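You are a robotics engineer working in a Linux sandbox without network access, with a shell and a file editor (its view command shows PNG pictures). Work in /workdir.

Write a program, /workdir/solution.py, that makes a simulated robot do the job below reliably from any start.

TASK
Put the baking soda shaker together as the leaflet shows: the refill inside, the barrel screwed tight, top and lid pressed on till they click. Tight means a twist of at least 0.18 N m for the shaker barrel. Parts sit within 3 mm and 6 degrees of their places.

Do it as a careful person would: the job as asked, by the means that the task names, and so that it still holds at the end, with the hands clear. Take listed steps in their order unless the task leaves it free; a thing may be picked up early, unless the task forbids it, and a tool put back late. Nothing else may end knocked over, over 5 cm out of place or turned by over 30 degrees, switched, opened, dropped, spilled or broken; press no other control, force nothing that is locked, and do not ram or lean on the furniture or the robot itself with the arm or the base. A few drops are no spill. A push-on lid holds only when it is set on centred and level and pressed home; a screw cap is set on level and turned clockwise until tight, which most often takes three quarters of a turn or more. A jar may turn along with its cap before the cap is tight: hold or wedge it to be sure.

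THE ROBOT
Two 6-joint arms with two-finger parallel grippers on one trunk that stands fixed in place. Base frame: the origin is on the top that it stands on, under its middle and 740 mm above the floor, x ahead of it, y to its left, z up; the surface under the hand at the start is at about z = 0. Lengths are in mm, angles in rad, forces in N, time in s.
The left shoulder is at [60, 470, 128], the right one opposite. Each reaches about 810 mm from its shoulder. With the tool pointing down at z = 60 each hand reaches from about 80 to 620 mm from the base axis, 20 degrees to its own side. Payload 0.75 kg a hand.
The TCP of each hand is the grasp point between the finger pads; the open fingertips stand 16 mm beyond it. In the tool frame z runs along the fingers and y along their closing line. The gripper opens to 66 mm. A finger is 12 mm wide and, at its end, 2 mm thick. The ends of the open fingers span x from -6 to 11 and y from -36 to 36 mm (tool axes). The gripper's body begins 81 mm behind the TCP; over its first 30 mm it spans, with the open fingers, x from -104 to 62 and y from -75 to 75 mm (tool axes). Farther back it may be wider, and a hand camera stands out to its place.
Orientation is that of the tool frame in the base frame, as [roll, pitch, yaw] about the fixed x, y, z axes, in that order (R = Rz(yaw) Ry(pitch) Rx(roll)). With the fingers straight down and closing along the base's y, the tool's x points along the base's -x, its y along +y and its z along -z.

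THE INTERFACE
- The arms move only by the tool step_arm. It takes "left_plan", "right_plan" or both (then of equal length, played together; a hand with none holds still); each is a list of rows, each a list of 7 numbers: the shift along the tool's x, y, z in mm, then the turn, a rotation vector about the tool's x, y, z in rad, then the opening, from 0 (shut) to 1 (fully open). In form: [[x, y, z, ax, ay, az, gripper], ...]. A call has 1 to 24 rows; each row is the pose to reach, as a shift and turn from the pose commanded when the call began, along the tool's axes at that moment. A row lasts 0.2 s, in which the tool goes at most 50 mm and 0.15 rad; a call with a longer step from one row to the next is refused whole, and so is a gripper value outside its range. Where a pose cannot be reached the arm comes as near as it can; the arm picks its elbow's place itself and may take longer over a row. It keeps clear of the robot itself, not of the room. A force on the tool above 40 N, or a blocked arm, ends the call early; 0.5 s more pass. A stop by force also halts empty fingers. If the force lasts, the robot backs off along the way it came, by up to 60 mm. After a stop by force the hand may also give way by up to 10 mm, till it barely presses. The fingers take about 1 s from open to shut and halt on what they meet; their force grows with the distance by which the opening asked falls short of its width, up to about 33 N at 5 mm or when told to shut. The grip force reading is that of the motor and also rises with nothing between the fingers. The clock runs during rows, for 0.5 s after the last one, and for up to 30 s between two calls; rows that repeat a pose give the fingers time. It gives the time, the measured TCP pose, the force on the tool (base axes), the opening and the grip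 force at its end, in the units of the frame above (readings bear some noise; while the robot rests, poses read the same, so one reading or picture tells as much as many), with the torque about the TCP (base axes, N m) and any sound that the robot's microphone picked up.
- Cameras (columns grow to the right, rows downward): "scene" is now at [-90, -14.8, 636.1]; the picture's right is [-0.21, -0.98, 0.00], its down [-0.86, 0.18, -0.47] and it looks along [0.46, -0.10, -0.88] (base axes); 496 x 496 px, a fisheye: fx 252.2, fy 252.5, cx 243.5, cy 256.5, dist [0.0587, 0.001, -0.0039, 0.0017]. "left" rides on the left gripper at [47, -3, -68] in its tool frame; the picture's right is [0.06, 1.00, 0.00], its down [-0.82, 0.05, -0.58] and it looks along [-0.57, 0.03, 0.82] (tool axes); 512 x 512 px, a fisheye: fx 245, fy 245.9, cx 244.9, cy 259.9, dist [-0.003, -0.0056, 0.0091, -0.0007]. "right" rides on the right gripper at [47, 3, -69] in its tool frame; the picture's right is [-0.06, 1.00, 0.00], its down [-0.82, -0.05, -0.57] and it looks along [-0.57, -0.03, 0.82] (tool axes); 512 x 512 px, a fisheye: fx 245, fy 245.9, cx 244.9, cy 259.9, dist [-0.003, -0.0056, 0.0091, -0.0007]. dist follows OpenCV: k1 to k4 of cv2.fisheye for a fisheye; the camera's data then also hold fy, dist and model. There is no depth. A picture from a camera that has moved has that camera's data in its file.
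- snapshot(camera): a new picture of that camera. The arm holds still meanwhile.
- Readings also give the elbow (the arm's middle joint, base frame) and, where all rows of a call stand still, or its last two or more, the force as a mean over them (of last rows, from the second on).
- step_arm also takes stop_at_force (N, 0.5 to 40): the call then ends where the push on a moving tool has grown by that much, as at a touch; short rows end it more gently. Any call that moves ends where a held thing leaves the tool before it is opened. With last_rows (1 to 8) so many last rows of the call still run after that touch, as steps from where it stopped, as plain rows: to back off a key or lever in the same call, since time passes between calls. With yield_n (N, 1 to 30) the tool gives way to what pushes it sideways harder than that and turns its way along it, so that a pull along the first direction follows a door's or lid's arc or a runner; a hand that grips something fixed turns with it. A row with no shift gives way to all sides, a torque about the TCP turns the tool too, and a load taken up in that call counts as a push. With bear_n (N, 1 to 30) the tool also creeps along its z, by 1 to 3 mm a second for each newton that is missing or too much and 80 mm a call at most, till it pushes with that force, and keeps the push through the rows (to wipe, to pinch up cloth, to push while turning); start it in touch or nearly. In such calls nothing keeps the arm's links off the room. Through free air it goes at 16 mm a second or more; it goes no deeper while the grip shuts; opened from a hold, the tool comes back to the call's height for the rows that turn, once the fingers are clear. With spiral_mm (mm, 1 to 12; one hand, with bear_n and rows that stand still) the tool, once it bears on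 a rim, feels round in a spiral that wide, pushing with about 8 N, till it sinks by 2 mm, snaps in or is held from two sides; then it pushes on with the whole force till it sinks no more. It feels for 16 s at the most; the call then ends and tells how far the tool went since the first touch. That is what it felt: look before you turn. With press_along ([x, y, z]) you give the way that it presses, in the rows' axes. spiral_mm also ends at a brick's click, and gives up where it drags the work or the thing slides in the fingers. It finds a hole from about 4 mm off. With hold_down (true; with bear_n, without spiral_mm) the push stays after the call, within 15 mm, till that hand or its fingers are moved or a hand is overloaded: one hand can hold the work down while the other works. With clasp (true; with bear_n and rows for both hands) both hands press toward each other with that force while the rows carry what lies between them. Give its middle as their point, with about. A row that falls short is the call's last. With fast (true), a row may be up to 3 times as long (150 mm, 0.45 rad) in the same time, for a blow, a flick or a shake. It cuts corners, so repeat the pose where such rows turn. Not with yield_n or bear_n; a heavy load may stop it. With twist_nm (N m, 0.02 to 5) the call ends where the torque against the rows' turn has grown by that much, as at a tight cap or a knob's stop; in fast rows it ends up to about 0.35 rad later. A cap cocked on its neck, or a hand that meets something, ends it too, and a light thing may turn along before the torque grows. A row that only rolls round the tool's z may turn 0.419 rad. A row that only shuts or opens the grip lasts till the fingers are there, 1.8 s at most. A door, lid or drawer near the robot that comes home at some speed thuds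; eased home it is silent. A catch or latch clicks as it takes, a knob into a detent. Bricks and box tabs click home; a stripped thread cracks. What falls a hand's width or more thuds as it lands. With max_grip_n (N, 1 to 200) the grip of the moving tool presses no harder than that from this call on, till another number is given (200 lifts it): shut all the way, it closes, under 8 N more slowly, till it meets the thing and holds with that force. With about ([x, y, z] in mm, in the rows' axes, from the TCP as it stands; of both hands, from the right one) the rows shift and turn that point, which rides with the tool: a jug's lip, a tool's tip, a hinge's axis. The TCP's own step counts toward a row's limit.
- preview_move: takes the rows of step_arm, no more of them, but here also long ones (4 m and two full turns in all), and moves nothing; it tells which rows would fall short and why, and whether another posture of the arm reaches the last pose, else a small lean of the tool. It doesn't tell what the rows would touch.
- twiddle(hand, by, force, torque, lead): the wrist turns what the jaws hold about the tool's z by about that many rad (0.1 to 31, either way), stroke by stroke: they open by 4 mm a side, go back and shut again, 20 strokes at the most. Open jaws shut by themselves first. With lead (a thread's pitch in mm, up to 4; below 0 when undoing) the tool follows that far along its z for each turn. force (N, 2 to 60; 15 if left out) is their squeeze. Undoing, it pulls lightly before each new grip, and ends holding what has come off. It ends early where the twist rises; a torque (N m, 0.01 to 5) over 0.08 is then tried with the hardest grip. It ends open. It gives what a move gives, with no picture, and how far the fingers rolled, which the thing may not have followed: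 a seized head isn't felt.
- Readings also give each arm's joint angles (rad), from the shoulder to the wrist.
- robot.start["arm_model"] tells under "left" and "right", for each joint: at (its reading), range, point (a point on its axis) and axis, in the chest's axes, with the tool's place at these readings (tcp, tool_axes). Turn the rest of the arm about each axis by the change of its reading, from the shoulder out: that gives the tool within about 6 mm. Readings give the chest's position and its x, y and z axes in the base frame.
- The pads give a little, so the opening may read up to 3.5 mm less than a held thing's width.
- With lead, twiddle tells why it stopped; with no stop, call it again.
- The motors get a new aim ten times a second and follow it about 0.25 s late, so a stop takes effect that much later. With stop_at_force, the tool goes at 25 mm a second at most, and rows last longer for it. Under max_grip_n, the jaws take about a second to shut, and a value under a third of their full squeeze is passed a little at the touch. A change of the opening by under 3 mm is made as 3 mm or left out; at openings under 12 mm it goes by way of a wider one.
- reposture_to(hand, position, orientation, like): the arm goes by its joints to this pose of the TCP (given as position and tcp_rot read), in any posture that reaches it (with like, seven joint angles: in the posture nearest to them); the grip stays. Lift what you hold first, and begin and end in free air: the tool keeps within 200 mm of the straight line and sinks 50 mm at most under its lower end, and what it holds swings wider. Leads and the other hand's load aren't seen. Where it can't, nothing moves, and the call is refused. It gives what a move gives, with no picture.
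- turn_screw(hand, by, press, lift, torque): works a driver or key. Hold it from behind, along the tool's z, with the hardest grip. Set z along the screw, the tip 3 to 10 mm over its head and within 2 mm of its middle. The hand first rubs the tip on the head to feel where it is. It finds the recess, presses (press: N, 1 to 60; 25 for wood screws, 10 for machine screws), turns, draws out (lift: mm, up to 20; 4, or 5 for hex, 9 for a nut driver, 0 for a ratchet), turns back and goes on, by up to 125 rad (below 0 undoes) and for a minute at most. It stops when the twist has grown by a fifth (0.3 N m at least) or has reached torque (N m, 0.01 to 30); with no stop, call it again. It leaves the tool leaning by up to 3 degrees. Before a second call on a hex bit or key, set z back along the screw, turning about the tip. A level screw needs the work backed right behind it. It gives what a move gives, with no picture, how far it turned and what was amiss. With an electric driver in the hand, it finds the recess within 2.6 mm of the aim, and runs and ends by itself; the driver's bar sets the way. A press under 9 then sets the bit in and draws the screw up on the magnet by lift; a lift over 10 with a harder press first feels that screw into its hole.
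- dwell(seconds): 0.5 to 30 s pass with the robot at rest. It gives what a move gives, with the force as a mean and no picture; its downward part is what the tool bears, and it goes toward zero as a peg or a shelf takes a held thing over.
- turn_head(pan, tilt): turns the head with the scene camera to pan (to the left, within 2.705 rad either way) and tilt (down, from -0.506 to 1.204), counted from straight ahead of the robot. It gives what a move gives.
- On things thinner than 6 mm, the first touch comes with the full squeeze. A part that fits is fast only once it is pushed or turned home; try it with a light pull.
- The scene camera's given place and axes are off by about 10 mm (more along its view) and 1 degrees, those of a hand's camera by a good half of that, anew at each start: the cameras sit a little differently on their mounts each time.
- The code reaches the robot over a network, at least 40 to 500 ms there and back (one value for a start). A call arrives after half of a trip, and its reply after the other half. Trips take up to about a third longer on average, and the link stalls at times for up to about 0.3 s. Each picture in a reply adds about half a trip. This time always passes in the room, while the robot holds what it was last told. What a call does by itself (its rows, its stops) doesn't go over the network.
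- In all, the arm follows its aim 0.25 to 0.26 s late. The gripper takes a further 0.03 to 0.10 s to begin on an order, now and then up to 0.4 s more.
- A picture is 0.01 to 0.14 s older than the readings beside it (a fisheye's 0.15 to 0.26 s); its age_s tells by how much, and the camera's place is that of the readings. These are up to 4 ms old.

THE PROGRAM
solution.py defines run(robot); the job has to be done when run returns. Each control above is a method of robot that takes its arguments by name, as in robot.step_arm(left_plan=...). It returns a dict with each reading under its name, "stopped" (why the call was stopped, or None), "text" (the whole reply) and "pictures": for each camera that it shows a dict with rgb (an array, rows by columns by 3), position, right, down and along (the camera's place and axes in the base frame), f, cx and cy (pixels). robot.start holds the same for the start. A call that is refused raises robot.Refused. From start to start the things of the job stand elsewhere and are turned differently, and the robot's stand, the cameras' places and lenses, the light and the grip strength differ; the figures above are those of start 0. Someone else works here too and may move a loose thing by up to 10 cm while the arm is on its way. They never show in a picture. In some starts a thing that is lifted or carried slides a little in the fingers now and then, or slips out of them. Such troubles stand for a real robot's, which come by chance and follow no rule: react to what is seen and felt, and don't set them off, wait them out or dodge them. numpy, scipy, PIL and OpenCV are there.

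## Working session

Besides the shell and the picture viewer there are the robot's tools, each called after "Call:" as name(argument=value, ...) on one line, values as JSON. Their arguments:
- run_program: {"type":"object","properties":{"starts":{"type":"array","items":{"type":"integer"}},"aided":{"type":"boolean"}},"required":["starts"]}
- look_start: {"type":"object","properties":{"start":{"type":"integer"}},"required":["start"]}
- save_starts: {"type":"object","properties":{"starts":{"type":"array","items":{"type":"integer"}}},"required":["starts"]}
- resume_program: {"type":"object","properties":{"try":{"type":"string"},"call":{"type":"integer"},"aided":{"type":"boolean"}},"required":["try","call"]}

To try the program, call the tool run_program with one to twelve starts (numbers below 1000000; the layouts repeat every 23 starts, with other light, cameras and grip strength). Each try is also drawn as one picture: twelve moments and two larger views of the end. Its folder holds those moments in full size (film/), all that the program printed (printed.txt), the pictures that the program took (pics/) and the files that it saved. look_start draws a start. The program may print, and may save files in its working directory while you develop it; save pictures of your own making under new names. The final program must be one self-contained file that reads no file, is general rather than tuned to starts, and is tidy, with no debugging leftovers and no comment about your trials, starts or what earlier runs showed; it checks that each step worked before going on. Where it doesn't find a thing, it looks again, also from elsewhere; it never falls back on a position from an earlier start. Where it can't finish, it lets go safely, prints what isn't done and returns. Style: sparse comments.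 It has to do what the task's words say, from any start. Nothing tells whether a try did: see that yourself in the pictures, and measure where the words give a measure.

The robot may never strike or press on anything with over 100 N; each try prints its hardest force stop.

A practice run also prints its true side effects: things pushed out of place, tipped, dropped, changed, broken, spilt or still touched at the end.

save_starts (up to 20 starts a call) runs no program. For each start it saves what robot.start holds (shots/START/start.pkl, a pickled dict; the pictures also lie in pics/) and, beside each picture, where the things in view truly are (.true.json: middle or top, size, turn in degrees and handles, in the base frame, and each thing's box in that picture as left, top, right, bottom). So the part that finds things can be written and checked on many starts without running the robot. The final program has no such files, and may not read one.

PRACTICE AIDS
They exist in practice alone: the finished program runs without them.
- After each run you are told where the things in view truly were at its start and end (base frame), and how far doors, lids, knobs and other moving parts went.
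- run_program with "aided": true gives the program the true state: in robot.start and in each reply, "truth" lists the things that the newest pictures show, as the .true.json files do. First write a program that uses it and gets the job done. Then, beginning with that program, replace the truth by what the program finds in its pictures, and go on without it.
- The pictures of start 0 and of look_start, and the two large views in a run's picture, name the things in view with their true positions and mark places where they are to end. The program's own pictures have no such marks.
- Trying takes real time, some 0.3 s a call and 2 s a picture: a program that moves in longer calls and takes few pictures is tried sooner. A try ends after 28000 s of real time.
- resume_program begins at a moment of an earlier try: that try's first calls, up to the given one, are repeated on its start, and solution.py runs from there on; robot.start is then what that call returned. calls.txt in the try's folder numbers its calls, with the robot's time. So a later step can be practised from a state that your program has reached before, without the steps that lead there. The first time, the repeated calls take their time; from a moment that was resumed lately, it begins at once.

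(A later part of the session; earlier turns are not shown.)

```bash
cd /workdir && cat solution.py | head -400
```

```text
"""Assembles the baking soda shaker: cup, refill, seal, barrel, band, sieve, top, lid."""
from contextlib import suppress
from dataclasses import dataclass, replace
from functools import cache, partial
from itertools import product

import cv2
import numpy as np
from scipy.optimize import least_squares
from scipy.spatial.transform import Rotation

UP = np.array([0.0, 0.0, 1.0])
BOARD_SIZE = np.array([410.0, 800.0])
BOARD_TOP = 9.0
TIP = 16.0
OPEN = 66.0


def rot(w):
    return Rotation.from_rotvec(w).as_matrix()


def rotvec(R):
    return Rotation.from_matrix(R).as_rotvec()


def norm(v):
    return np.linalg.norm(v, axis=-1)


def unit(v):
    return v / (np.linalg.norm(v, axis=-1, keepdims=True) + 1e-12)


def across(v, axis):
    return v - (v @ axis)[..., None] * axis


def angle(a, b):
    return np.degrees(np.arctan2(norm(np.cross(a, b)), a @ b))


def swing(a, b):
    return rot(unit(np.cross(a, b)) * np.radians(angle(a, b)))


def downward(yaw):
    return rot(UP * yaw) @ np.diag([-1.0, 1.0, -1.0])


@dataclass(frozen=True)
class Shape:
    """A round part: tubes (inner radius, outer radius, z from, z to), edges (radius, z, weight), height of its seat."""
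    tubes: tuple
    rings: tuple
    seat: float

    @property
    def height(self):
        return max(t[3] for t in self.tubes)

    @property
    def radius(self):
        return max(t[1] for t in self.tubes)

    def mirrored(self):
        tubes = tuple((inner, outer, self.height - z1, self.height - z0) for inner, outer, z0, z1 in self.tubes[::-1])
        return Shape(tubes, tuple((r, self.height - z, w) for r, z, w in self.rings), self.seat)


SHAPES = {
    'cup': Shape(((0, 29.4, 0, 4), (23.5, 29.4, 4, 39.7), (23.5, 25.3, 39.7, 57.8)),
                 ((29.9, 0, 0.7), (29.9, 4.6, 0.5), (29.3, 39.7, 1), (25.4, 39.9, 0.6), (25.3, 57.8, 0.6),
                  (23.5, 57.8, 1.3)), 0.0),
    'refill': Shape(((0, 21.3, 0, 81.4),), ((21.3, 1.5, 0.6), (21.3, 81.4, 1)), 5.0),
    'seal': Shape(((26.9, 29.4, 0, 8),), ((29.3, 0.4, 1), (29.3, 7.6, 1), (27, 0.4, 0.8), (27, 7.6, 0.8)), 40.0),
    'barrel': Shape(((26.4, 29.6, 0, 12.7), (23.3, 26.3, 12.7, 58)),
                    ((29.6, 0, 0.8), (29.6, 12.7, 0.6), (26.5, 12.9, 0.7), (26.3, 58, 1), (23.3, 58, 1),
                     (23.3, 12.7, 0.6), (26.4, 0, 0.8)), 48.0),
    'band': Shape(((28, 29.9, 0, 28),), ((29.9, 0, 1), (29.9, 28, 1), (28, 0, 1), (28, 28, 0.6)), 60.7),
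    'sieve': Shape(((18.7, 20.7, 0, 7.4), (18.7, 26.5, 7.4, 15), (0, 20, 14.4, 15)),
                   ((20.7, 0, 0.4), (26.5, 7.4, 0.5), (26.5, 15, 1), (18.9, 15, 0.7), (18.7, 0, 1), (22.1, 7.4, 0.6),
                    (18.7, 14.4, 0.6)), 98.6),
    'top': Shape(((27.8, 29.7, 0, 22.3), (0, 29.7, 20.6, 22.3), (0, 20.8, 22.3, 31)),
                 ((29.7, 0, 0.8), (29.7, 22.3, 1), (20.8, 31, 0.6), (21, 22.5, 0.4), (27.8, 0, 1), (27.8, 20.6, 0.8)),
                 93.8),
    'lid': Shape(((22.3, 24.7, 0, 11.8), (0, 24.7, 9.8, 11.8)),
                 ((24.7, 0, 0.7), (24.7, 11.8, 1), (22.3, 0, 1), (22.3, 9.8, 0.8)), 117.5),
}
UPTURNED_SHAPES = {name: shape.mirrored() for name, shape in SHAPES.items()}
ORDER = list(SHAPES)
EITHER_END = ('refill', 'seal', 'band')


@dataclass(frozen=True)
class Hold:
    """Height of the gripped point on a part's axis, how far the fingertips reach beyond it, and the width there."""
    height: float
    depth: float
    width: float
    force: float = 200
    inside: bool = False

    @property
    def opening(self):
        return self.width - 10 if self.inside else OPEN

    @property
    def closing(self):
        return self.width + 3 if self.inside else 0

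    def holds(self, width):
        return width < self.width + 2.2 if self.inside else abs(width - self.width) < 6


HOLDS = {'cup': Hold(52, 6, 50.6, 20), 'refill': Hold(72, 9, 42.7, 9), 'seal': Hold(8, 2.9, 45.9, inside=True),
         'barrel': Hold(48, 10, 52.5), 'band': Hold(28, 4, 46, inside=True), 'sieve': Hold(11.5, 2.7, 53, 12),
         'top': Hold(15, 6, 59.6, 25), 'lid': Hold(7.5, 4, 49.6, 25)}
UPTURNED_HOLDS = {'cup': Hold(50, 6, 59.4, 20), 'refill': HOLDS['refill'], 'barrel': Hold(51, 5, 59.2, 20),
                  'band': Hold(20, 6, 59.8, 8), 'sieve': Hold(6, 2.7, 53, 12), 'top': Hold(22, 6, 59.6, 20),
                  'lid': Hold(7.5, 4, 49.6, 20)}


@dataclass(frozen=True)
class Body:
    """A part, placed by the middle of its foot and its axis. An upturned one has its top for a foot."""
    name: str
    foot: np.ndarray
    axis: np.ndarray
    upturned: bool = False

    @property
    def shape(self):
        return (UPTURNED_SHAPES if self.upturned else SHAPES)[self.name]

    @property
    def hold(self):
        return (UPTURNED_HOLDS if self.upturned else HOLDS)[self.name]

    @property
    def middle(self):
        return self.at(self.shape.height / 2)

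    @property
    def top(self):
        return self.at(self.shape.height)

    def at(self, z):
        return self.foot + z * self.axis

    def moved(self, shift, R=np.eye(3), about=np.zeros(3)):
        return Body(self.name, about + R @ (self.foot - about) + shift, R @ self.axis, self.upturned)

    def inverted(self):
        """The part turned end for end in its place."""
        return replace(self, upturned=not self.upturned)

    def from_other_end(self):
        return Body(self.name, self.top, -self.axis, not self.upturned)

    def cast(self, starts, rays, grow=0.0):
        """The multiple of each ray at which it meets the part, or infinity."""
        P = starts - self.foot
        z, dz = P @ self.axis, rays @ self.axis + 1e-9
        P, D = across(P, self.axis), across(rays, self.axis)
        square = (D * D).sum(-1) + 1e-12
        nearest = -(P * D).sum(-1) / square
        miss = (P * P).sum(-1) - square * nearest ** 2
        first = np.inf
        for inner, outer, z0, z1 in self.shape.tubes:
            t0, t1 = (z0 - grow - z) / dz, (z1 + grow - z) / dz
            wall, bore = (np.sqrt(np.maximum(r * r - miss, 0) / square) for r in (outer + grow, inner and inner - grow))
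            t = np.maximum(np.maximum(np.minimum(t0, t1), 0), nearest - wall)
            t = np.where(abs(t - nearest) < bore, nearest + bore, t)
            first = np.minimum(first, np.where(t < np.minimum(np.maximum(t0, t1), nearest + wall), t, np.inf))
        return first

    def hides(self, points, eye, grow=-0.15):
        return self.cast(points, eye - points, grow) < 1

    def outline(self, eye, count=90):
        """Points, tangents and weights of the edges that can be seen from eye."""
        side = across(eye - self.foot, self.axis) + 1e-6
        u, far = unit(side), norm(side)
        v = np.cross(self.axis, u)
        t = (np.arange(count) + 0.5)[:, None] * 2 * np.pi / count
        radial, tangent = np.cos(t) * u + np.sin(t) * v, np.cos(t) * v - np.sin(t) * u
        rows = [(self.at(z) + r * radial, tangent, np.full(count, w)) for r, z, w in self.shape.rings]
        for _, r, z0, z1 in self.shape.tubes:
            if far > 1.02 * r and z1 - z0 > 5.5:
                zs = np.arange(z0 + 1.5, z1 - 1, 180 / count)[:, None]
                weight = np.full(len(zs), np.clip(1.5 * far / norm(eye - self.middle), 0.3, 1))
                for sign in (1, -1):
                    rim = r * (u * r / far + sign * v * np.sqrt(1 - (r / far) ** 2))
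                    rows.append((self.at(zs) + rim, np.tile(sign * self.axis, (len(zs), 1)), weight))
        points, tangents, weights = (np.concatenate(column) for column in zip(*rows))
        seen = ~self.hides(points, eye)
        return points[seen], tangents[seen], weights[seen]

    def distance(self, points):
        P = points - self.middle
        side = norm(across(P, self.axis)) - self.shape.radius
        height = abs(P @ self.axis) - self.shape.height / 2
        return np.hypot(np.maximum(side, 0), np.maximum(height, 0)) + np.minimum(np.maximum(side, height), 0)

    def hull(self):
        u = unit(np.cross(self.axis, [0.6, 0.7, 0.3]))
        t = np.arange(12)[:, None] * np.pi / 6
        ring = self.shape.radius * (np.cos(t) * u + np.sin(t) * np.cross(self.axis, u))
        return np.concatenate([ring + self.foot, ring + self.middle, ring + self.top])


def stack_on(cup, count):
    return [Body(name, cup.at(SHAPES[name].seat), cup.axis) for name in ORDER[:count]]


@dataclass(frozen=True)
class Board:
    middle: np.ndarray
    yaw: float

    def margins(self, point):
        local = (point[..., :2] - self.middle) @ rot(UP * self.yaw)[:2, :2]
        return BOARD_SIZE / 2 - abs(local), np.sign(local)

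    def inside(self, point):
        return self.margins(point)[0].min(-1)

    def outward(self, point):
        margins, signs = self.margins(point)
        return rot(UP * self.yaw)[:, margins.argmin()] * signs[margins.argmin()]

    def support(self, point):
        return BOARD_TOP * (self.inside(point) > -10)

    def stand(self, name, point):
        return Body(name, np.r_[point[:2], self.support(point)], UP)

    def lean(self, name, point):
        """The part with its foot there, tilted over the board's edge."""
        radius = SHAPES[name].tubes[0][1]
        slope = BOARD_TOP / (radius + np.clip(-self.inside(point), 0, radius))
        return Body(name, np.r_[point[:2], radius * slope], unit(UP + slope * self.outward(point)))

    def bears(self, body):
        """Whether the part could rest like this, as far as its place is known."""
        radius, tilt = body.shape.tubes[0][1], angle(body.axis, UP)
        off = abs(self.inside(body.foot) + radius / 2) - radius / 2
        return tilt > 60 or (off < 6 if tilt > 5 else off > -6)

    def lay(self, name, point, yaw):
        shape, axis = SHAPES[name], rot(UP * yaw)[:, 0]
        return Body(name, np.r_[point[:2], self.support(point) + shape.radius] - axis * shape.height / 2, axis)


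class View:
    """A fisheye picture with its camera's pose."""

    def __init__(self, picture):
        self.rgb = picture['rgb']
        self.focal = np.array([picture['f'], picture['fy']])
        self.centre = np.array([picture['cx'], picture['cy']])
        self.dist = np.array(picture['dist'])
        self.eye = np.array(picture['position'], float)
        self.R = rot(rotvec(np.array([picture['right'], picture['down'], picture['along']]).T))
        self.image = cv2.GaussianBlur(self.rgb.astype(np.float32), (0, 0), 0.7)
        self.floor = 0.15 * np.percentile(self.image, 70)
        dark = cv2.GaussianBlur(self.image.max(2), (0, 0), 1.5) < 9
        rows, columns = np.indices(dark.shape)
        dark &= np.hypot(columns - self.centre[0], rows - self.centre[1]) > 235
        self.blind = cv2.dilate(dark.astype(np.uint8), np.ones((13, 13), np.uint8))
        self.blind[[0, 1, 2, -3, -2, -1]] = self.blind[:, [0, 1, 2, -3, -2, -1]] = 1
        self.fingers = None
        self.maps = None

    def stretch(self, theta):
        return 1 + np.polyval([*self.dist[::-1], 0], theta * theta)

    def pixel(self, points):
        X = (points - self.eye) @ self.R
        r = np.hypot(X[..., 0], X[..., 1]) + 1e-9
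        theta = np.arctan2(r, X[..., 2])
        return self.centre + self.focal * X[..., :2] * (theta * self.stretch(theta) / r)[..., None]

    def ray(self, pixels):
        m = (np.asarray(pixels, float) - self.centre) / self.focal
        r = norm(m) + 1e-9
        theta = r
        for _ in range(8):
            theta = r / self.stretch(theta)
        return np.concatenate([m * (np.sin(theta) / r)[..., None], np.cos(theta)[..., None]], -1) @ self.R.T

    def sample(self, pixels, image=None):
        image = self.image if image is None else image
        flat = pixels.reshape(-1, 2).astype(np.float32)
        grid = np.concatenate([flat, np.zeros((1024 - len(flat) % 1024, 2), np.float32)]).reshape(-1, 1024, 2)
        values = cv2.remap(image, grid, None, cv2.INTER_LINEAR, borderMode=cv2.BORDER_REPLICATE)
        return values.reshape((-1,) + image.shape[2:])[:len(flat)].reshape(pixels.shape[:-1] + image.shape[2:])

    def sees(self, points):
        pixels = self.pixel(points)
        seen = self.sample(pixels, self.blind) == 0
        if self.fingers:
            mask, tcp, closing, width = self.fingers
            seen &= (self.sample(pixels, mask) == 0) | (abs((points - tcp) @ closing) < width / 2 - 1.5)
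        return seen

    def normals(self, points, tangents):
        pixels = self.pixel(points)
        t = unit(self.pixel(points + 0.05 * tangents) - pixels)
        return pixels, t[:, ::-1] * [1, -1]

    def slopes(self, points, normals):
        """Pixels along the normals for each mm that the points move."""
        here = self.pixel(points)
        return np.stack([((self.pixel(points + 0.01 * e) - here) * normals).sum(1) / 0.01 for e in np.eye(3)], 1)

    def nearest_edges(self, pixels, normals, reach, image=None):
        """Offset and contrast of the likeliest smooth edge along each normal; a grey image must brighten along it."""
        offsets = np.arange(-int(2 * reach + 2), int(2 * reach + 2) + 0.1, 0.5)
        steps = np.r_[offsets[0] - 0.5, offsets, offsets[-1] + 0.5]
        line = pixels[:, None] + steps[:, None] * normals[:, None]
        along = 1.5 * (normals[:, ::-1] * [1, -1])[:, None]
        strip = self.sample(np.stack([line - along, line, line + along]), image).mean(0)
        change, level = strip[:, 2:] - strip[:, :-2], strip[:, 1:-1]
        i = np.arange(len(pixels))
        if image is None:
            linked = (norm(np.diff(pixels, axis=0)) < 12) & ((normals[1:] * normals[:-1]).sum(1) > 0.9)
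            trio = change[np.stack([i - np.r_[False, linked], i, i + np.r_[linked, False]])]
            mean = trio.mean(0)
            change, level = norm(mean) - 0.8 * norm(trio - mean).mean(0), level.mean(-1)
        change = np.maximum(change, 0)
        contrast = change / (level + self.floor)
        peak = (change[:, 1:-1] >= change[:, :-2]) & (change[:, 1:-1] > change[:, 2:])
        merit = peak * np.sqrt(np.minimum(contrast[:, 1:-1], 0.25)) * np.exp(-0.5 * (offsets[1:-1] / reach) ** 2)
        k = merit.argmax(1) + 1
        a, b, c = change[i, k - 1], change[i, k], change[i, k + 1]
        found = merit.max(1) > 0
        return found * (offsets[k] + 0.25 * (a - c) / np.minimum(a - 2 * b + c, -1e-6)), found * contrast[i, k]

    def align(self, points, tangents, step):
        """Moves the camera till a dark outline whose place is known fits the picture; gives the share that fits."""
        eye, R, grey = self.eye, self.R, self.image.mean(2)
        soft = cv2.GaussianBlur(np.log(grey + 10), (0, 0), 2)
        normals = self.normals(points, tangents)[1]
        line = np.arange(-14, 15) * step
        shifts = np.stack(np.meshgrid(line[2:-2], line[4:-4], line), -1).reshape(-1, 3)
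        pixels = self.pixel(points[::2] - shifts[:, None])
        rise = self.sample(pixels + 3 * normals[::2], soft) - self.sample(pixels - 3 * normals[::2], soft)
        self.eye = eye + shifts[np.minimum(rise, 0.8).mean(1).argmax()]
        hold = np.diag([0.008] * 3 + [2500] * 3)
        for reach in (4, 3, 2, 1.5, 1, 1):
            pixels, normals = self.normals(points, tangents)
            offsets, contrast = self.nearest_edges(pixels, normals, reach, grey)
            slopes = self.slopes(points, normals)
            J = -np.hstack([slopes, np.cross(points - self.eye, slopes)])
            JW = J.T * (np.clip(contrast / 0.1, 0, 1) / (1 + (2 * offsets / reach) ** 2))
            change = np.linalg.solve(JW @ J + hold, JW @ offsets - hold @ np.r_[self.eye - eye, rotvec(self.R @ R.T)])
            self.eye, self.R = self.eye + change[:3], rot(change[3:]) @ self.R
        return np.mean((abs(offsets) < 0.6) & (contrast > 0.05))

    def edge_sums(self, pixels, normals, weights, reach):
        """Mean contrast across an outline for each shift of it by up to reach pixels."""
        if self.maps is None:
            gx, gy = (cv2.Sobel(self.image, cv2.CV_32F, i, 1 - i, scale=1 / 8) for i in (1, 0))
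            level = cv2.GaussianBlur(self.image.mean(2), (0, 0), 1.5) + self.floor
            xx, xy, yy = ((a * b).sum(2) / level ** 2 for a, b in ((gx, gx), (gx, gy), (gy, gy)))
            maps = []
            for t in np.arange(8) * np.pi / 8:
                c, s = float(np.cos(t)), float(np.sin(t))
                contrast = np.sqrt(np.clip(xx * c * c + 2 * xy * c * s + yy * s * s, 0, 0.01))
                maps.append(cv2.GaussianBlur(contrast * (1 - self.blind), (0, 0), 0.9))
            self.maps = np.pad(maps - 0.7 * np.roll(maps, 4, 0), ((0, 0), (150, 150), (150, 150)))
        turns = np.round(np.arctan2(normals[:, 1], normals[:, 0]) * 8 / np.pi).astype(int) % 8
        total = np.zeros((2 * reach + 1,) * 2, np.float32)
        for k, (x, y), w in zip(turns, np.round(pixels).astype(int) + 150, weights.tolist()):
            total += w * self.maps[k, y - reach:y + reach + 1, x - reach:x + reach + 1]
        return total / (weights.sum() + 5)


def visible_edges(view, body, others, count=90):
    points, tangents, weights = body.outline(view.eye, count)
    seen = view.sees(points)
    for other in others:
        if other is not body:
            seen &= ~other.hides(points, view.eye, 0.1)
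    return points[seen], tangents[seen], weights[seen]


def spread(bodies, shift, tilt, own=None, R=np.eye(3), pivot=None):
    """Covariance of poses: a shared shift (mm) and tilt (degrees) along R, and each body's own (side, height, tilt)."""
    pivot = bodies[-1].top if pivot is None else pivot
    link = np.zeros((6 * len(bodies), 6))
    private = np.zeros((6 * len(bodies),) * 2)
    for i, body in enumerate(bodies):
        link[6 * i:6 * i + 6] = np.eye(6)
        link[6 * i:6 * i + 3, 3:] = np.cross(np.eye(3), body.middle - pivot).T
        side, height, lean = own[i] if own else (0.01, 0.01, 0.01)
        axial = np.outer(body.axis, body.axis)
        private[6 * i:6 * i + 3, 6 * i:6 * i + 3] = side ** 2 * (np.eye(3) - axial) + height ** 2 * axial
```

```bash
cd /workdir && sed -n 400,860p solution.py
```

```text
        private[6 * i:6 * i + 3, 6 * i:6 * i + 3] = side ** 2 * (np.eye(3) - axial) + height ** 2 * axial
        private[6 * i + 3:6 * i + 6, 6 * i + 3:6 * i + 6] = np.radians(lean) ** 2 * np.eye(3)
    root = link @ np.kron(np.eye(2), R) * np.r_[np.broadcast_to(shift, 3), np.radians(np.broadcast_to(tilt, 3))]
    return root @ root.T + private


COARSE = (2.5, 2, 1.5, 1.2, 1, 0.8, 0.8)
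FINE = (1.5, 1.5, 1.2, 1, 0.8, 0.8)


@dataclass
class Fit:
    bodies: list
    match: float
    merit: float

    @property
    def body(self):
        return self.bodies[-1]


def shares(pixels, normals):
    """Less than one where outlines run over the same edge in the picture."""
    apart = pixels[:, None] - pixels
    aside = (apart * normals[:, None]).sum(-1)
    near = np.exp(-(apart * apart).sum(-1) / 50) * (abs(aside) < 1.3) * (abs(normals @ normals.T) > 0.9)
    i = np.arange(len(pixels))
    return (near * (abs(i[:, None] - i) < 7)).sum(1) / near.sum(1)


def refine(view, bodies, expected, cov, screens=(), reaches=COARSE):
    """Fits the bodies' edges to the picture, held near the expected poses."""
    stiffness = np.linalg.inv(cov)
    for reach in reaches:
        edges = [visible_edges(view, body, [*bodies, *screens]) for body in bodies]
        points, tangents, weights = (np.concatenate(column) for column in zip(*edges))
        if len(points) < 10:
            return Fit(expected, 0.0, -np.inf)
        owner = np.repeat(np.arange(len(bodies)), [len(edge[0]) for edge in edges])
        pixels, normals = view.normals(points, tangents)
        offsets, contrast = view.nearest_edges(pixels, normals, reach)
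        strength = weights * np.clip((contrast - 0.006) / 0.035, 0, 1)
        slopes = view.slopes(points, normals)
        J = np.zeros((len(points), len(bodies), 6))
        middles = np.array([body.middle for body in bodies])[owner]
        J[np.arange(len(points)), owner] = np.hstack([slopes, np.cross(points - middles, slopes)])
        J = J.reshape(len(points), -1)
        JW = J.T * (2 * strength / reach ** 2 / (1 + (2 * offsets / reach) ** 2))
        off = np.concatenate([[*(b.middle - e.middle), *np.cross(e.axis, b.axis)] for b, e in zip(bodies, expected)])
        step = np.linalg.solve(JW @ J + stiffness, JW @ offsets - stiffness @ off)
        bodies = [b.moved(x[:3], rot(x[3:]), b.middle) for b, x in zip(bodies, step.reshape(-1, 6))]
    share = shares(pixels, normals)
    hits, total = (share * strength * np.exp(-0.5 * (offsets / 0.6) ** 2)).sum(), share @ weights
    return Fit(bodies, hits / (total + 5), hits - 0.2 * total - 0.7 * off @ stiffness @ off)


def locate(view, expected, shift, tilt, screens=(), keep=4, **priors):
    """Searches for bodies that lie within about twice shift (mm) and tilt (degrees) of the expected poses."""
    cov = spread(expected, shift, tilt, **priors)
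    shift, tilt = np.max(shift), np.max(tilt)
    pivot = expected[-1].top
    sight, far = unit(pivot - view.eye), norm(pivot - view.eye)
    reach = int(np.clip(2.2 * shift * view.focal[0] / far, 3, 110))
    u = unit(np.cross(expected[-1].axis, sight))
    v = np.cross(expected[-1].axis, u)
    leans = [np.zeros(3)]
    for ring in np.arange(3.0, min(1.6 * tilt, 10) + 0.1, 3.0):
        turns = np.linspace(0, 2 * np.pi, 6, endpoint=False) + ring
        leans += [np.radians(ring) * (np.cos(t) * u + np.sin(t) * v) for t in turns]
    steps = int(min(2 * shift, 24) / (0.022 * far))
    shifts = np.arange(-reach, reach + 1) * far / view.focal[0] / shift
    penalty = 0.0006 * (shifts[:, None] ** 2 + shifts ** 2)
    guesses = []
    for lean in leans:
        for depth in np.arange(-steps, steps + 1) * 0.022 * far:
            bodies = [b.moved(depth * sight, rot(lean), pivot) for b in expected]
            edges = [visible_edges(view, b, [*bodies, *screens], 48) for b in bodies]
            points, tangents, weights = (np.concatenate(column) for column in zip(*edges))
            if len(points) > 10:
                sums = view.edge_sums(*view.normals(points, tangents), weights, reach) - penalty
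                row, column = np.unravel_index(sums.argmax(), sums.shape)
                turn = swing(sight, view.ray(view.pixel(pivot) + [column - reach, row - reach]))
                guesses.append((sums.max(), [b.moved(0, turn, view.eye) for b in bodies]))
    guesses.sort(key=lambda guess: -guess[0])
    starts = [expected] + [bodies for _, bodies in guesses[:keep]]
    best = max((refine(view, bodies, expected, cov, screens) for bodies in starts), key=lambda fit: fit.merit)
    for lean in np.radians([3.0, 1.5] if tilt < 2.5 else [6.0, 3.0, 1.5]):
        starts = [[b.moved(0, rot(lean * way), best.body.top) for b in best.bodies] for way in (u, -u, v, -v)]
        fits = [refine(view, bodies, expected, cov, screens, FINE) for bodies in starts]
        best = max([best, *fits], key=lambda fit: fit.merit)
    return best


# The mix of log red, green and blue that marks a part, and by how much it has to exceed that of the grey fingers.
TINTS = {'seal': ((1, -1, 0), 0.44), 'top': ((-1, 1, 0), 0.25), 'lid': ((0, 1, -1), 0.3)}


class Tint:
    """Where a picture has the colour of a part, in the neighbourhood of that part."""

    def __init__(self, view, body, screens=()):
        mix, level = TINTS[body.name]
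        turns = np.linspace(-1, 1, 110) * (body.shape.radius + 18) / norm(body.middle - view.eye)
        sight = unit(body.middle - view.eye)
        u = unit(np.cross(sight, view.R[:, 1]))
        rays = (sight + turns[:, None, None] * u + turns[:, None] * np.cross(sight, u)).reshape(-1, 3)
        self.eye, self.rays = view.eye, rays[view.sees(view.eye + 1000 * rays)]
        fingers = (cv2.erode(view.fingers[0], np.ones((15, 15), np.uint8)) > 0) & (view.blind == 0)
        colours = np.log((view.sample(view.pixel(self.eye + self.rays)) + 8) / view.image[fingers].mean(0))
        self.values = np.clip((colours @ mix - level) / 0.15, -1, 1)
        self.depths = np.min([np.full(len(self.rays), 1e4)] + [other.cast(self.eye, self.rays) for other in screens], 0)

    def under(self, body):
        return self.values[body.cast(self.eye, self.rays) < self.depths]

    def share(self, body):
        values = self.under(body)
        return (values > 0).sum() / (len(values) + 10)


def fit_tints(tints, guesses):
    """The pose, from the best guess on, in which a part covers most of its colour in all the pictures."""
    def merit(body):
        return sum(tint.under(body).sum() for tint in tints)
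    body = max(guesses, key=merit)
    steps = np.vstack([np.zeros(5), np.eye(5), -np.eye(5)]) * [0.5, 0.5, 1, 0.03, 0.03]
    for size in (2, 2, 1, 1, 1, 1, 0.5, 0.5, 0.5, 0.5):
        body = max((body.moved(step[:3], rot([*step[3:], 0]), body.middle) for step in size * steps), key=merit)
    return body


def search(view, guesses, *spreads, screens=(), **priors):
    """The best fit of one part near any of the guesses; its match is nil if the part's colour isn't there."""
    fits = [locate(view, [guess], *spreads, screens, **priors) for guess in guesses]
    fit = max(fits, key=lambda fit: max(fit.merit, 1) * fit.match ** 2)
    if fit.body.name in TINTS and Tint(view, fit.body, screens).share(fit.body) < 0.45:
        fit.match = 0.0
    return fit


class Failed(Exception):
    pass


class Dropped(Failed):
    pass


# Edges of one finger in the tool frame, with y counted from the half opening: far edge, tip, outer edge.
FINGER_EDGES = np.array([[[-1.1, -0.06, 15.9], [-22.5, 5.97, -42.0]],
                         [[7.0, -0.07, 16.4], [-1.5, -0.07, 16.2]],
                         [[8.9, 2.67, 15.3], [16.8, 20.2, -24.3]]])
JOINTS = [0, 1, 3, 4, 5, 6]
SAG = np.array([0.0, -14.0, -12.0, 0.0, 1.0, 0.0]) / 1000
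STICK = np.array([3.5, 11.0, 9.0, 3.0, 5.0, 2.5]) / 1000
SLACK = np.array([5.0, 10.0]) / 1000
STIFFNESS = 300e3
# Likely errors of an arm's readings: six joint offsets, shift and tilt of the tool, shift of the base.
ERRORS = np.array([0.01, 0.012, 0.012, 0.045, 0.035, 0.06, 0.4, 0.4, 0.004, 0.004, 6.0, 6.0, 2.0])
NOMINAL = np.zeros(len(ERRORS))


def finger_edges(width):
    points, tangents = [], []
    for side in (1, -1):
        for (a, b), count, outward in zip(FINGER_EDGES, (24, 8, 18), (-1, -1, 1)):
            points.append((np.linspace(a, b, count) + [0, width / 2, 0]) * [1, side, 1])
            tangents.append(np.tile(unit(b - a) * [1, side, 1] * side * outward, (count, 1)))
    return np.concatenate(points), np.concatenate(tangents)


class Arm:
    """One arm, with a model of its joints that is corrected by what its camera sees."""

    def __init__(self, robot, side):
        self.robot, self.side = robot, side
        self.sign = 1 if side == 'left' else -1
        model, chest = robot.start['arm_model'][side], np.array(robot.start['chest position'])
        self.q0 = np.array(model['at'])[JOINTS]
        self.limits = np.array(model['range'])[JOINTS]
        self.pivots = np.array(model['point'])[JOINTS] + chest
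        self.axes = unit(np.array(model['axis'])[JOINTS])
        self.tool0 = np.array(model['tcp']) + chest, rot(rotvec(np.array(model['tool_axes']).T))
        self.shoulder = self.pivots[1]
        self.errors, self.trim, self.stick = NOMINAL, np.zeros(6), STICK
        self.grip = 1.0
        self.heard = ''
        self.mount, self.tuned = None, False
        self.home = np.array([300.0, 470.0 * self.sign, 230.0])
        self.read(robot.start)
        self.aim = self.reading

    def forward(self, q, errors=None):
        errors = self.errors if errors is None else errors
        R, t, axes, pivots = np.eye(3), errors[10:], [], []
        for axis, pivot, turn in zip(self.axes, self.pivots, rot(self.axes * (q + errors[:6] - self.q0)[:, None])):
            axes.append(R @ axis)
            pivots.append(R @ pivot + t)
            t, R = t + R @ (pivot - turn @ pivot), R @ turn
        p, R, axes = R @ self.tool0[0] + t, R @ self.tool0[1], np.array(axes)
        p = p + R[:, :2] @ errors[6:8]
        return p, R @ rot([*errors[8:10], 0]), np.vstack([np.cross(axes, p - np.array(pivots)).T, axes.T])

    def inverse(self, p, R, q, errors=None):
        for _ in range(30):
            p_now, R_now, J = self.forward(q, errors)
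            miss = np.r_[p - p_now, rotvec(R @ R_now.T)]
            if norm(miss[:3]) + 300 * norm(miss[3:]) < 0.005:
                return q
            step = np.linalg.lstsq(J, miss, rcond=None)[0]
            q = q + step * min(1, 0.3 / abs(step).max())
        return None

    def bearing(self, p):
        return np.arctan2(p[1] - self.shoulder[1], p[0] - self.shoulder[0])

    def allows(self, q, margin=0.1):
        return q is not None and (abs(q - self.limits.mean(1)) < np.ptp(self.limits, axis=1) / 2 - margin).all() \
            and q[2] > 0.3 + margin and q[4] > 0.2 + margin

    def posture(self, p, R, margin=0.15):
        """Joint angles for a pose in the usual elbow-up posture, or None if it is out of reach."""
        bearing = self.bearing(p - 200 * R[:, 2])
        roll = rotvec(R @ (swing(-UP, R[:, 2]) @ downward(bearing)).T) @ -R[:, 2]
        aside = self.sign * (R[:, 2] @ rot(UP * bearing)[:, 1])
        q = self.inverse(p, R, np.array([-self.sign * bearing, 0.1, 1.6, 1.8 * aside, 1.4, self.sign * roll]))
        if q is not None:
            q = (q + np.pi) % (2 * np.pi) - np.pi
        return q if self.allows(q, margin) else None

    def read(self, reply):
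        self.reply = reply
        turn = Rotation.from_euler('xyz', reply[self.side + '_tcp_rot'])
        self.reading = np.array(reply[self.side + '_position']), turn.as_matrix()
        self.width = reply[self.side + '_width']
        self.force = np.array(reply[self.side + '_ft_force'])
        self.torque = np.array(reply[self.side + '_ft_torque'])
        q = np.array(reply[self.side + '_joint angles'])[JOINTS]
        exact = self.inverse(*self.reading, q, NOMINAL)
        self.q = q if exact is None else exact
        self.p, self.R, _ = self.forward(self.q)
        self.heard += ' '.join(line for line in reply['text'].split('\n') if line.startswith('heard'))

    def lead(self, q, way=0, push=0):
        """The commanded pose that brings the joints to q against weight and friction, pushing down with push."""
        p, _, J = self.forward(q)
        load = np.ones(6)
        load[1] = norm((p - self.shoulder)[:2]) / 450
        return self.forward(q + load * (SAG + way * self.stick) + self.trim - push * J[2] / STIFFNESS, NOMINAL)[:2]

    def play(self, poses, **options):
        """Sends commanded poses; False if the call ended early."""
        for first in range(0, len(poses), 24):
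            p0, R0 = self.aim
            part = poses[first:first + 24]
            rows = [[*map(float, R0.T @ (p - p0)), *map(float, rotvec(R0.T @ R)), self.grip] for p, R in part]
            reply = self.robot.step_arm(**{self.side + '_plan': rows}, **options)
            self.read(reply)
            self.aim = part[-1]
            if reply['stopped'] or 'out of reach' in reply['text']:
                nearest = min(part, key=lambda pose: norm(rotvec(pose[1].T @ self.reading[1])))
                self.aim = nearest if 'twist_nm' in options and 'measured one' not in reply['text'] else self.reading
                if 'left the tool' in reply['text']:
                    raise Dropped('it slipped out of the fingers')
                return False
        return True

    def follow(self, path, pushes=0, rest=0, **options):
        """Plays a path of joint angles that begins at the present ones."""
        poses = [self.aim]
        ways = np.clip(np.diff(path, axis=0) * (len(path) - 1) / 0.001, -1, 1)
        for q, way, push in zip(path[1:], ways, np.broadcast_to(pushes, len(ways))):
            (p0, R0), (p, R) = poses[-1], self.lead(q, way, push)
            shift, twist = p - p0, rotvec(R0.T @ R)
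            count = int(max(norm(shift) / 49, norm(twist) / 0.148)) + 1
            poses += [(p0 + shift * k / count, R0 @ rot(twist * k / count)) for k in range(1, count + 1)]
        done = self.play(poses[1:] + poses[-1:] * rest, **options)
        return done

    def line(self, p, R, step=35.0, start=None, goal=None):
        """Joint angles along a straight line; given those at its end, the tool turns as the joints would turn it."""
        path = [self.q if start is None else start]
        p0, R0, _ = self.forward(path[0])
        twist = rotvec(R0.T @ R)
        turn = norm(twist) if goal is None else max(norm(twist), abs(goal - path[0])[[3, 5]].max())
        count = int(max(norm(p - p0) / step, turn / 0.11)) + 1
        for share in np.arange(1, count + 1) / count:
            R = R0 @ rot(twist * share) if goal is None else self.forward(path[0] + (goal - path[0]) * share)[1]
            path.append(self.inverse(p0 + (p - p0) * share, R, path[-1]))
            if not self.allows(path[-1], 0.0):
                return None

    def move(self, p, R=None, step=35.0, lever=TIP, free=True):
        """Goes straight to a pose. The wrist stands in for turns of base and shoulder too small to beat friction."""
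        R = self.R if R is None else R
        path = self.line(p, R, step)
        if path is None:
            raise Failed(f'the {self.side} hand cannot reach {np.round(p)}')
        spared = (self.q - path)[:, :2] * (abs(self.q - path)[:, :2].max(0) < SLACK)
        J = self.forward(path[-1])[2]
        J = J[:3] + np.cross(J[3:].T, lever * R[:, 2]).T
        path[:, :2] += spared
        path[:, 2:5] -= np.linalg.solve(J[:, 2:5], J[:, :2] @ spared.T).T
        if not self.follow(path, rest=int(norm(p - self.p) > 10 * (len(path) - 1))):
            raise Failed(f'the {self.side} hand was stopped')
        self.miss = path[-1] - self.q, np.sign(path[-1] - path[-2])
        if free:
            self.learn()

    def learn(self):
        """Adapts to what the last move, made in free air, fell short by."""
        miss, way = self.miss
        self.trim = np.clip(self.trim + 0.25 * miss, -0.02, 0.02)
        self.stick = np.clip(self.stick + 0.08 * way * miss, 0.5 * STICK, 2 * STICK)

    def settle(self, p, R, side=0.7, height=2.0, tries=3, lever=TIP, **options):
        for _ in range(tries):
            self.move(p, R, lever=lever, **options)
            miss = R.T @ (p - self.p + lever * (R - self.R)[:, 2])
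            if norm(miss[:2]) < side and abs(miss[2]) < height:
                break

    def jump(self, q):
        """Goes by the joints through free air, which also makes the commanded pose known again."""
        p, R = self.lead(q)
        euler = Rotation.from_matrix(R).as_euler('xyz')
        like = np.insert(q, 2, 0).tolist()
        self.read(self.robot.reposture_to(hand=self.side, position=p.tolist(), orientation=euler.tolist(), like=like))
        self.aim = p, R

    def tune(self, sightings, body):
        """Fits the errors of the readings to views of a body, each as joint angles and its pose in the tool frame."""
        def misses(x):
            rows = [x]
            for q, seen in sightings:
                p, R, _ = self.forward(q, x * ERRORS)
                rows += [(p + R @ seen.top - body.top) / [0.3, 0.3, 0.6], (R @ seen.axis - body.axis)[:2] / 0.012]
            return np.concatenate(rows)
        result = least_squares(misses, self.errors / ERRORS, loss='soft_l1', f_scale=1.5)
        self.tuned = np.percentile(abs(result.fun), 80) < 3
        if self.tuned:
            self.errors = result.x * ERRORS
            self.p, self.R, _ = self.forward(self.q)
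        return self.tuned

    def set_grip(self, width, force=200):
        self.grip = float(np.clip(width / OPEN, 0, 1))
        for _ in range(4):
            before = self.width
            self.play([self.aim], max_grip_n=force)
            if abs(self.width - before) < 0.3 or abs(self.width - width) < 2:
                break

    def calibrate(self):
        """Finds the camera's place on the hand from the outline of the open fingers."""
        view = View(self.robot.snapshot(camera=self.side)['pictures'][self.side])
        view.eye, view.R = self.R.T @ (view.eye - self.p), self.R.T @ view.R
        if view.align(*finger_edges(self.width), 1.5) > 0.75:
            self.mount = view.eye, view.R
        return self.mount

    def look(self):
        view = View(self.robot.snapshot(camera=self.side)['pictures'][self.side])
        self.place_camera(view)
        return view

    def place_camera(self, view):
        view.eye, view.R = self.p + self.R @ self.mount[0], self.R @ self.mount[1]
        mask = np.zeros(view.rgb.shape[:2], np.uint8)
        points = view.pixel(finger_edges(self.width)[0] @ self.R.T + self.p)
        for finger in (points[:50], points[50:]):
            far, tip, outer = finger[:24], finger[24:32], finger[32:]
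            wide = np.sign(outer[-1, 0] - tip[0, 0]) * 400
            corners = [outer[-1] + [wide, -15], [outer[-1, 0] + wide, 600], [far[-1, 0], 600]]
            polygon = np.vstack([far[::-1], tip[::-1], outer, corners])
            cv2.fillPoly(mask, [np.round(polygon).astype(np.int32)], 1)
        view.fingers = cv2.dilate(mask, np.ones((7, 7), np.uint8)), self.p, self.R[:, 1], self.width

    def to_tool(self, body):
        return body.moved(-self.R.T @ self.p, self.R.T)

    def from_tool(self, body):
        return body.moved(self.p, self.R)


SHOULDERS = np.array([[60.0, 470.0], [60.0, -470.0]])
PLATE = 102.5
# Log colour to brightness, red over green, green over blue.
FEATURES = np.array([[1 / 3, 1, 0], [1 / 3, -1, 1], [1 / 3, 0, -1]], np.float32)
# Mean and spread of these and of the grain: for the parts against the table, and for the bare top in light and shade.
LOOKS = {
    'hollow': ((-1.6, 0.03, 0.0, 1.5), (0.5, 0.05, 0.06, 0.5)),
    'cup': ((-0.38, 0.05, 0.06, 1.4), (0.25, 0.05, 0.08, 0.5)),
    'refill': ((0.17, 0.01, 0.03, 1.1), (0.2, 0.04, 0.04, 0.6)),
    'seal': ((-0.52, 0.42, 0.2, 1.4), (0.16, 0.12, 0.06, 0.5)),
    'barrel': ((-0.02, 0.025, 0.02, 1.3), (0.2, 0.03, 0.04, 0.5)),
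    'band': ((-0.95, 0.05, 0.06, 1.5), (0.33, 0.05, 0.07, 0.5)),
    'sieve': ((-0.08, 0.025, 0.015, 1.4), (0.22, 0.03, 0.04, 0.5)),
    'top': ((-0.55, -0.62, 0.07, 1.2), (0.18, 0.25, 0.06, 0.6)),
    'lid': ((-0.2, 0.18, 0.88, 0.9), (0.13, 0.04, 0.25, 0.6)),
}
BARE = (
    (0.85, ((0, 0, 0, 0.25), (0.05, 0.015, 0.018, 0.3))),
    (0.15, ((-0.3, 0.01, 0.01, 0.4), (0.3, 0.025, 0.03, 0.35))),
    (0.08, ((-0.12, 0, 0, 1.3), (0.2, 0.03, 0.04, 0.4))),
)


def plate_edges():
    """The sides of the arms' eight-sided foot plates that the scene camera sees."""
    points, tangents = [], []
    for x, y in SHOULDERS:
        for turn, z in ((0, 10), (45, 5), (90, 0), (135, 0)):
            out, along, _ = rot(UP * np.radians(turn) * -np.sign(y)).T
            points.append([x, y, z] + PLATE * out + np.linspace(-32, 32, 10)[:, None] * along)
            tangents.append(np.tile(-along, (10, 1)))
    return np.concatenate(points), np.concatenate(tangents)


def find_board(view):
    x, y = np.meshgrid(np.arange(40.0, 650, 2), np.arange(-640.0, 640, 2))
    colours = np.log(view.sample(view.pixel(np.stack([x, y, 0 * x + BOARD_TOP], -1))) + 4)
    warmth = colours[..., 0] - colours[..., 2]
    table, wood = (np.median(warmth[(abs(x - middle) < 45) & (abs(y) < 300)]) for middle in (85, 430))
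    mask = (abs(warmth - wood) < (wood - table) / 2).astype(np.uint8)
    mask = cv2.morphologyEx(mask, cv2.MORPH_OPEN, np.ones((9, 9), np.uint8))
    _, labels, stats, _ = cv2.connectedComponentsWithStats(mask)
    mask = labels == 1 + stats[1:, cv2.CC_STAT_AREA].argmax()
    middle, size, turn = cv2.minAreaRect(np.float32(np.column_stack([x[mask], y[mask]])))
    if abs(np.sort(size) - BOARD_SIZE).max() > 35:
        return None
    return Board(np.array(middle) + [(BOARD_SIZE[0] + 6 - min(size)) / 2, 0], np.radians((turn + 45) % 90 - 45))


def density(features, mean, deviation):
    return np.exp(-0.5 * (((features - np.float32(mean)) / np.float32(deviation)) ** 2).sum(-1)) / np.prod(deviation)


class Survey:
    """Tells from a picture of the whole table where the parts lie."""

    def __init__(self, view, board, fallen):
        self.view, self.board, self.fallen = view, board, fallen
        self.rays = view.ray(np.indices(view.blind.shape)[::-1].transpose(1, 2, 0))
        ground = view.eye + self.rays * ((BOARD_TOP / 2 - view.eye[2]) / np.minimum(self.rays[..., 2:], -0.01))
        x, y, inside = ground[..., 0], abs(ground[..., 1]), board.inside(ground)
        arms = (np.hypot(x - 60, y - 470) < 115) | (x < 145) & (y > 440) | (x < 60) & (y > 385)
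        mast = (np.hypot(x, y) < 56) | (x < 0) & (y < 60 - x / 2)
        free = (x > -70) & (x < 555) & (y < 640) & ~arms & ~mast & view.sees(ground)
        colours = np.log(view.image + 4) @ FEATURES
        table, wood = (np.median(colours[free & (side * inside > 8)], 0) for side in (-1, 1))
        plain = table + (wood - table) * cv2.GaussianBlur(np.float32(inside > 0), (0, 0), 1)[..., None]
        uneven = np.uint8(np.clip(128 + 200 * (colours - plain) * free[..., None], 0, 255))
        colours -= (cv2.medianBlur(uneven, 55) - np.float32(128)) / 200
        grain = cv2.GaussianBlur(abs(cv2.Laplacian(colours[..., 0], cv2.CV_32F)), (0, 0), 1.5)
        grain = np.minimum(np.log(grain / np.median(grain[free]) + 0.3), 1.5)[..., None]
        bare, covered = (np.concatenate([colours - base, grain], -1) for base in (plain, table))
        likely = {name: density(covered, *look) + 1 for name, look in LOOKS.items()}
        other = sum(share * density(bare, *look) for share, look in BARE) + 0.03 * np.max(list(likely.values()), 0) + 1
        self.odds = {name: free * np.float32(np.clip(np.log(value / other), -3, 3)) for name, value in likely.items()}
```

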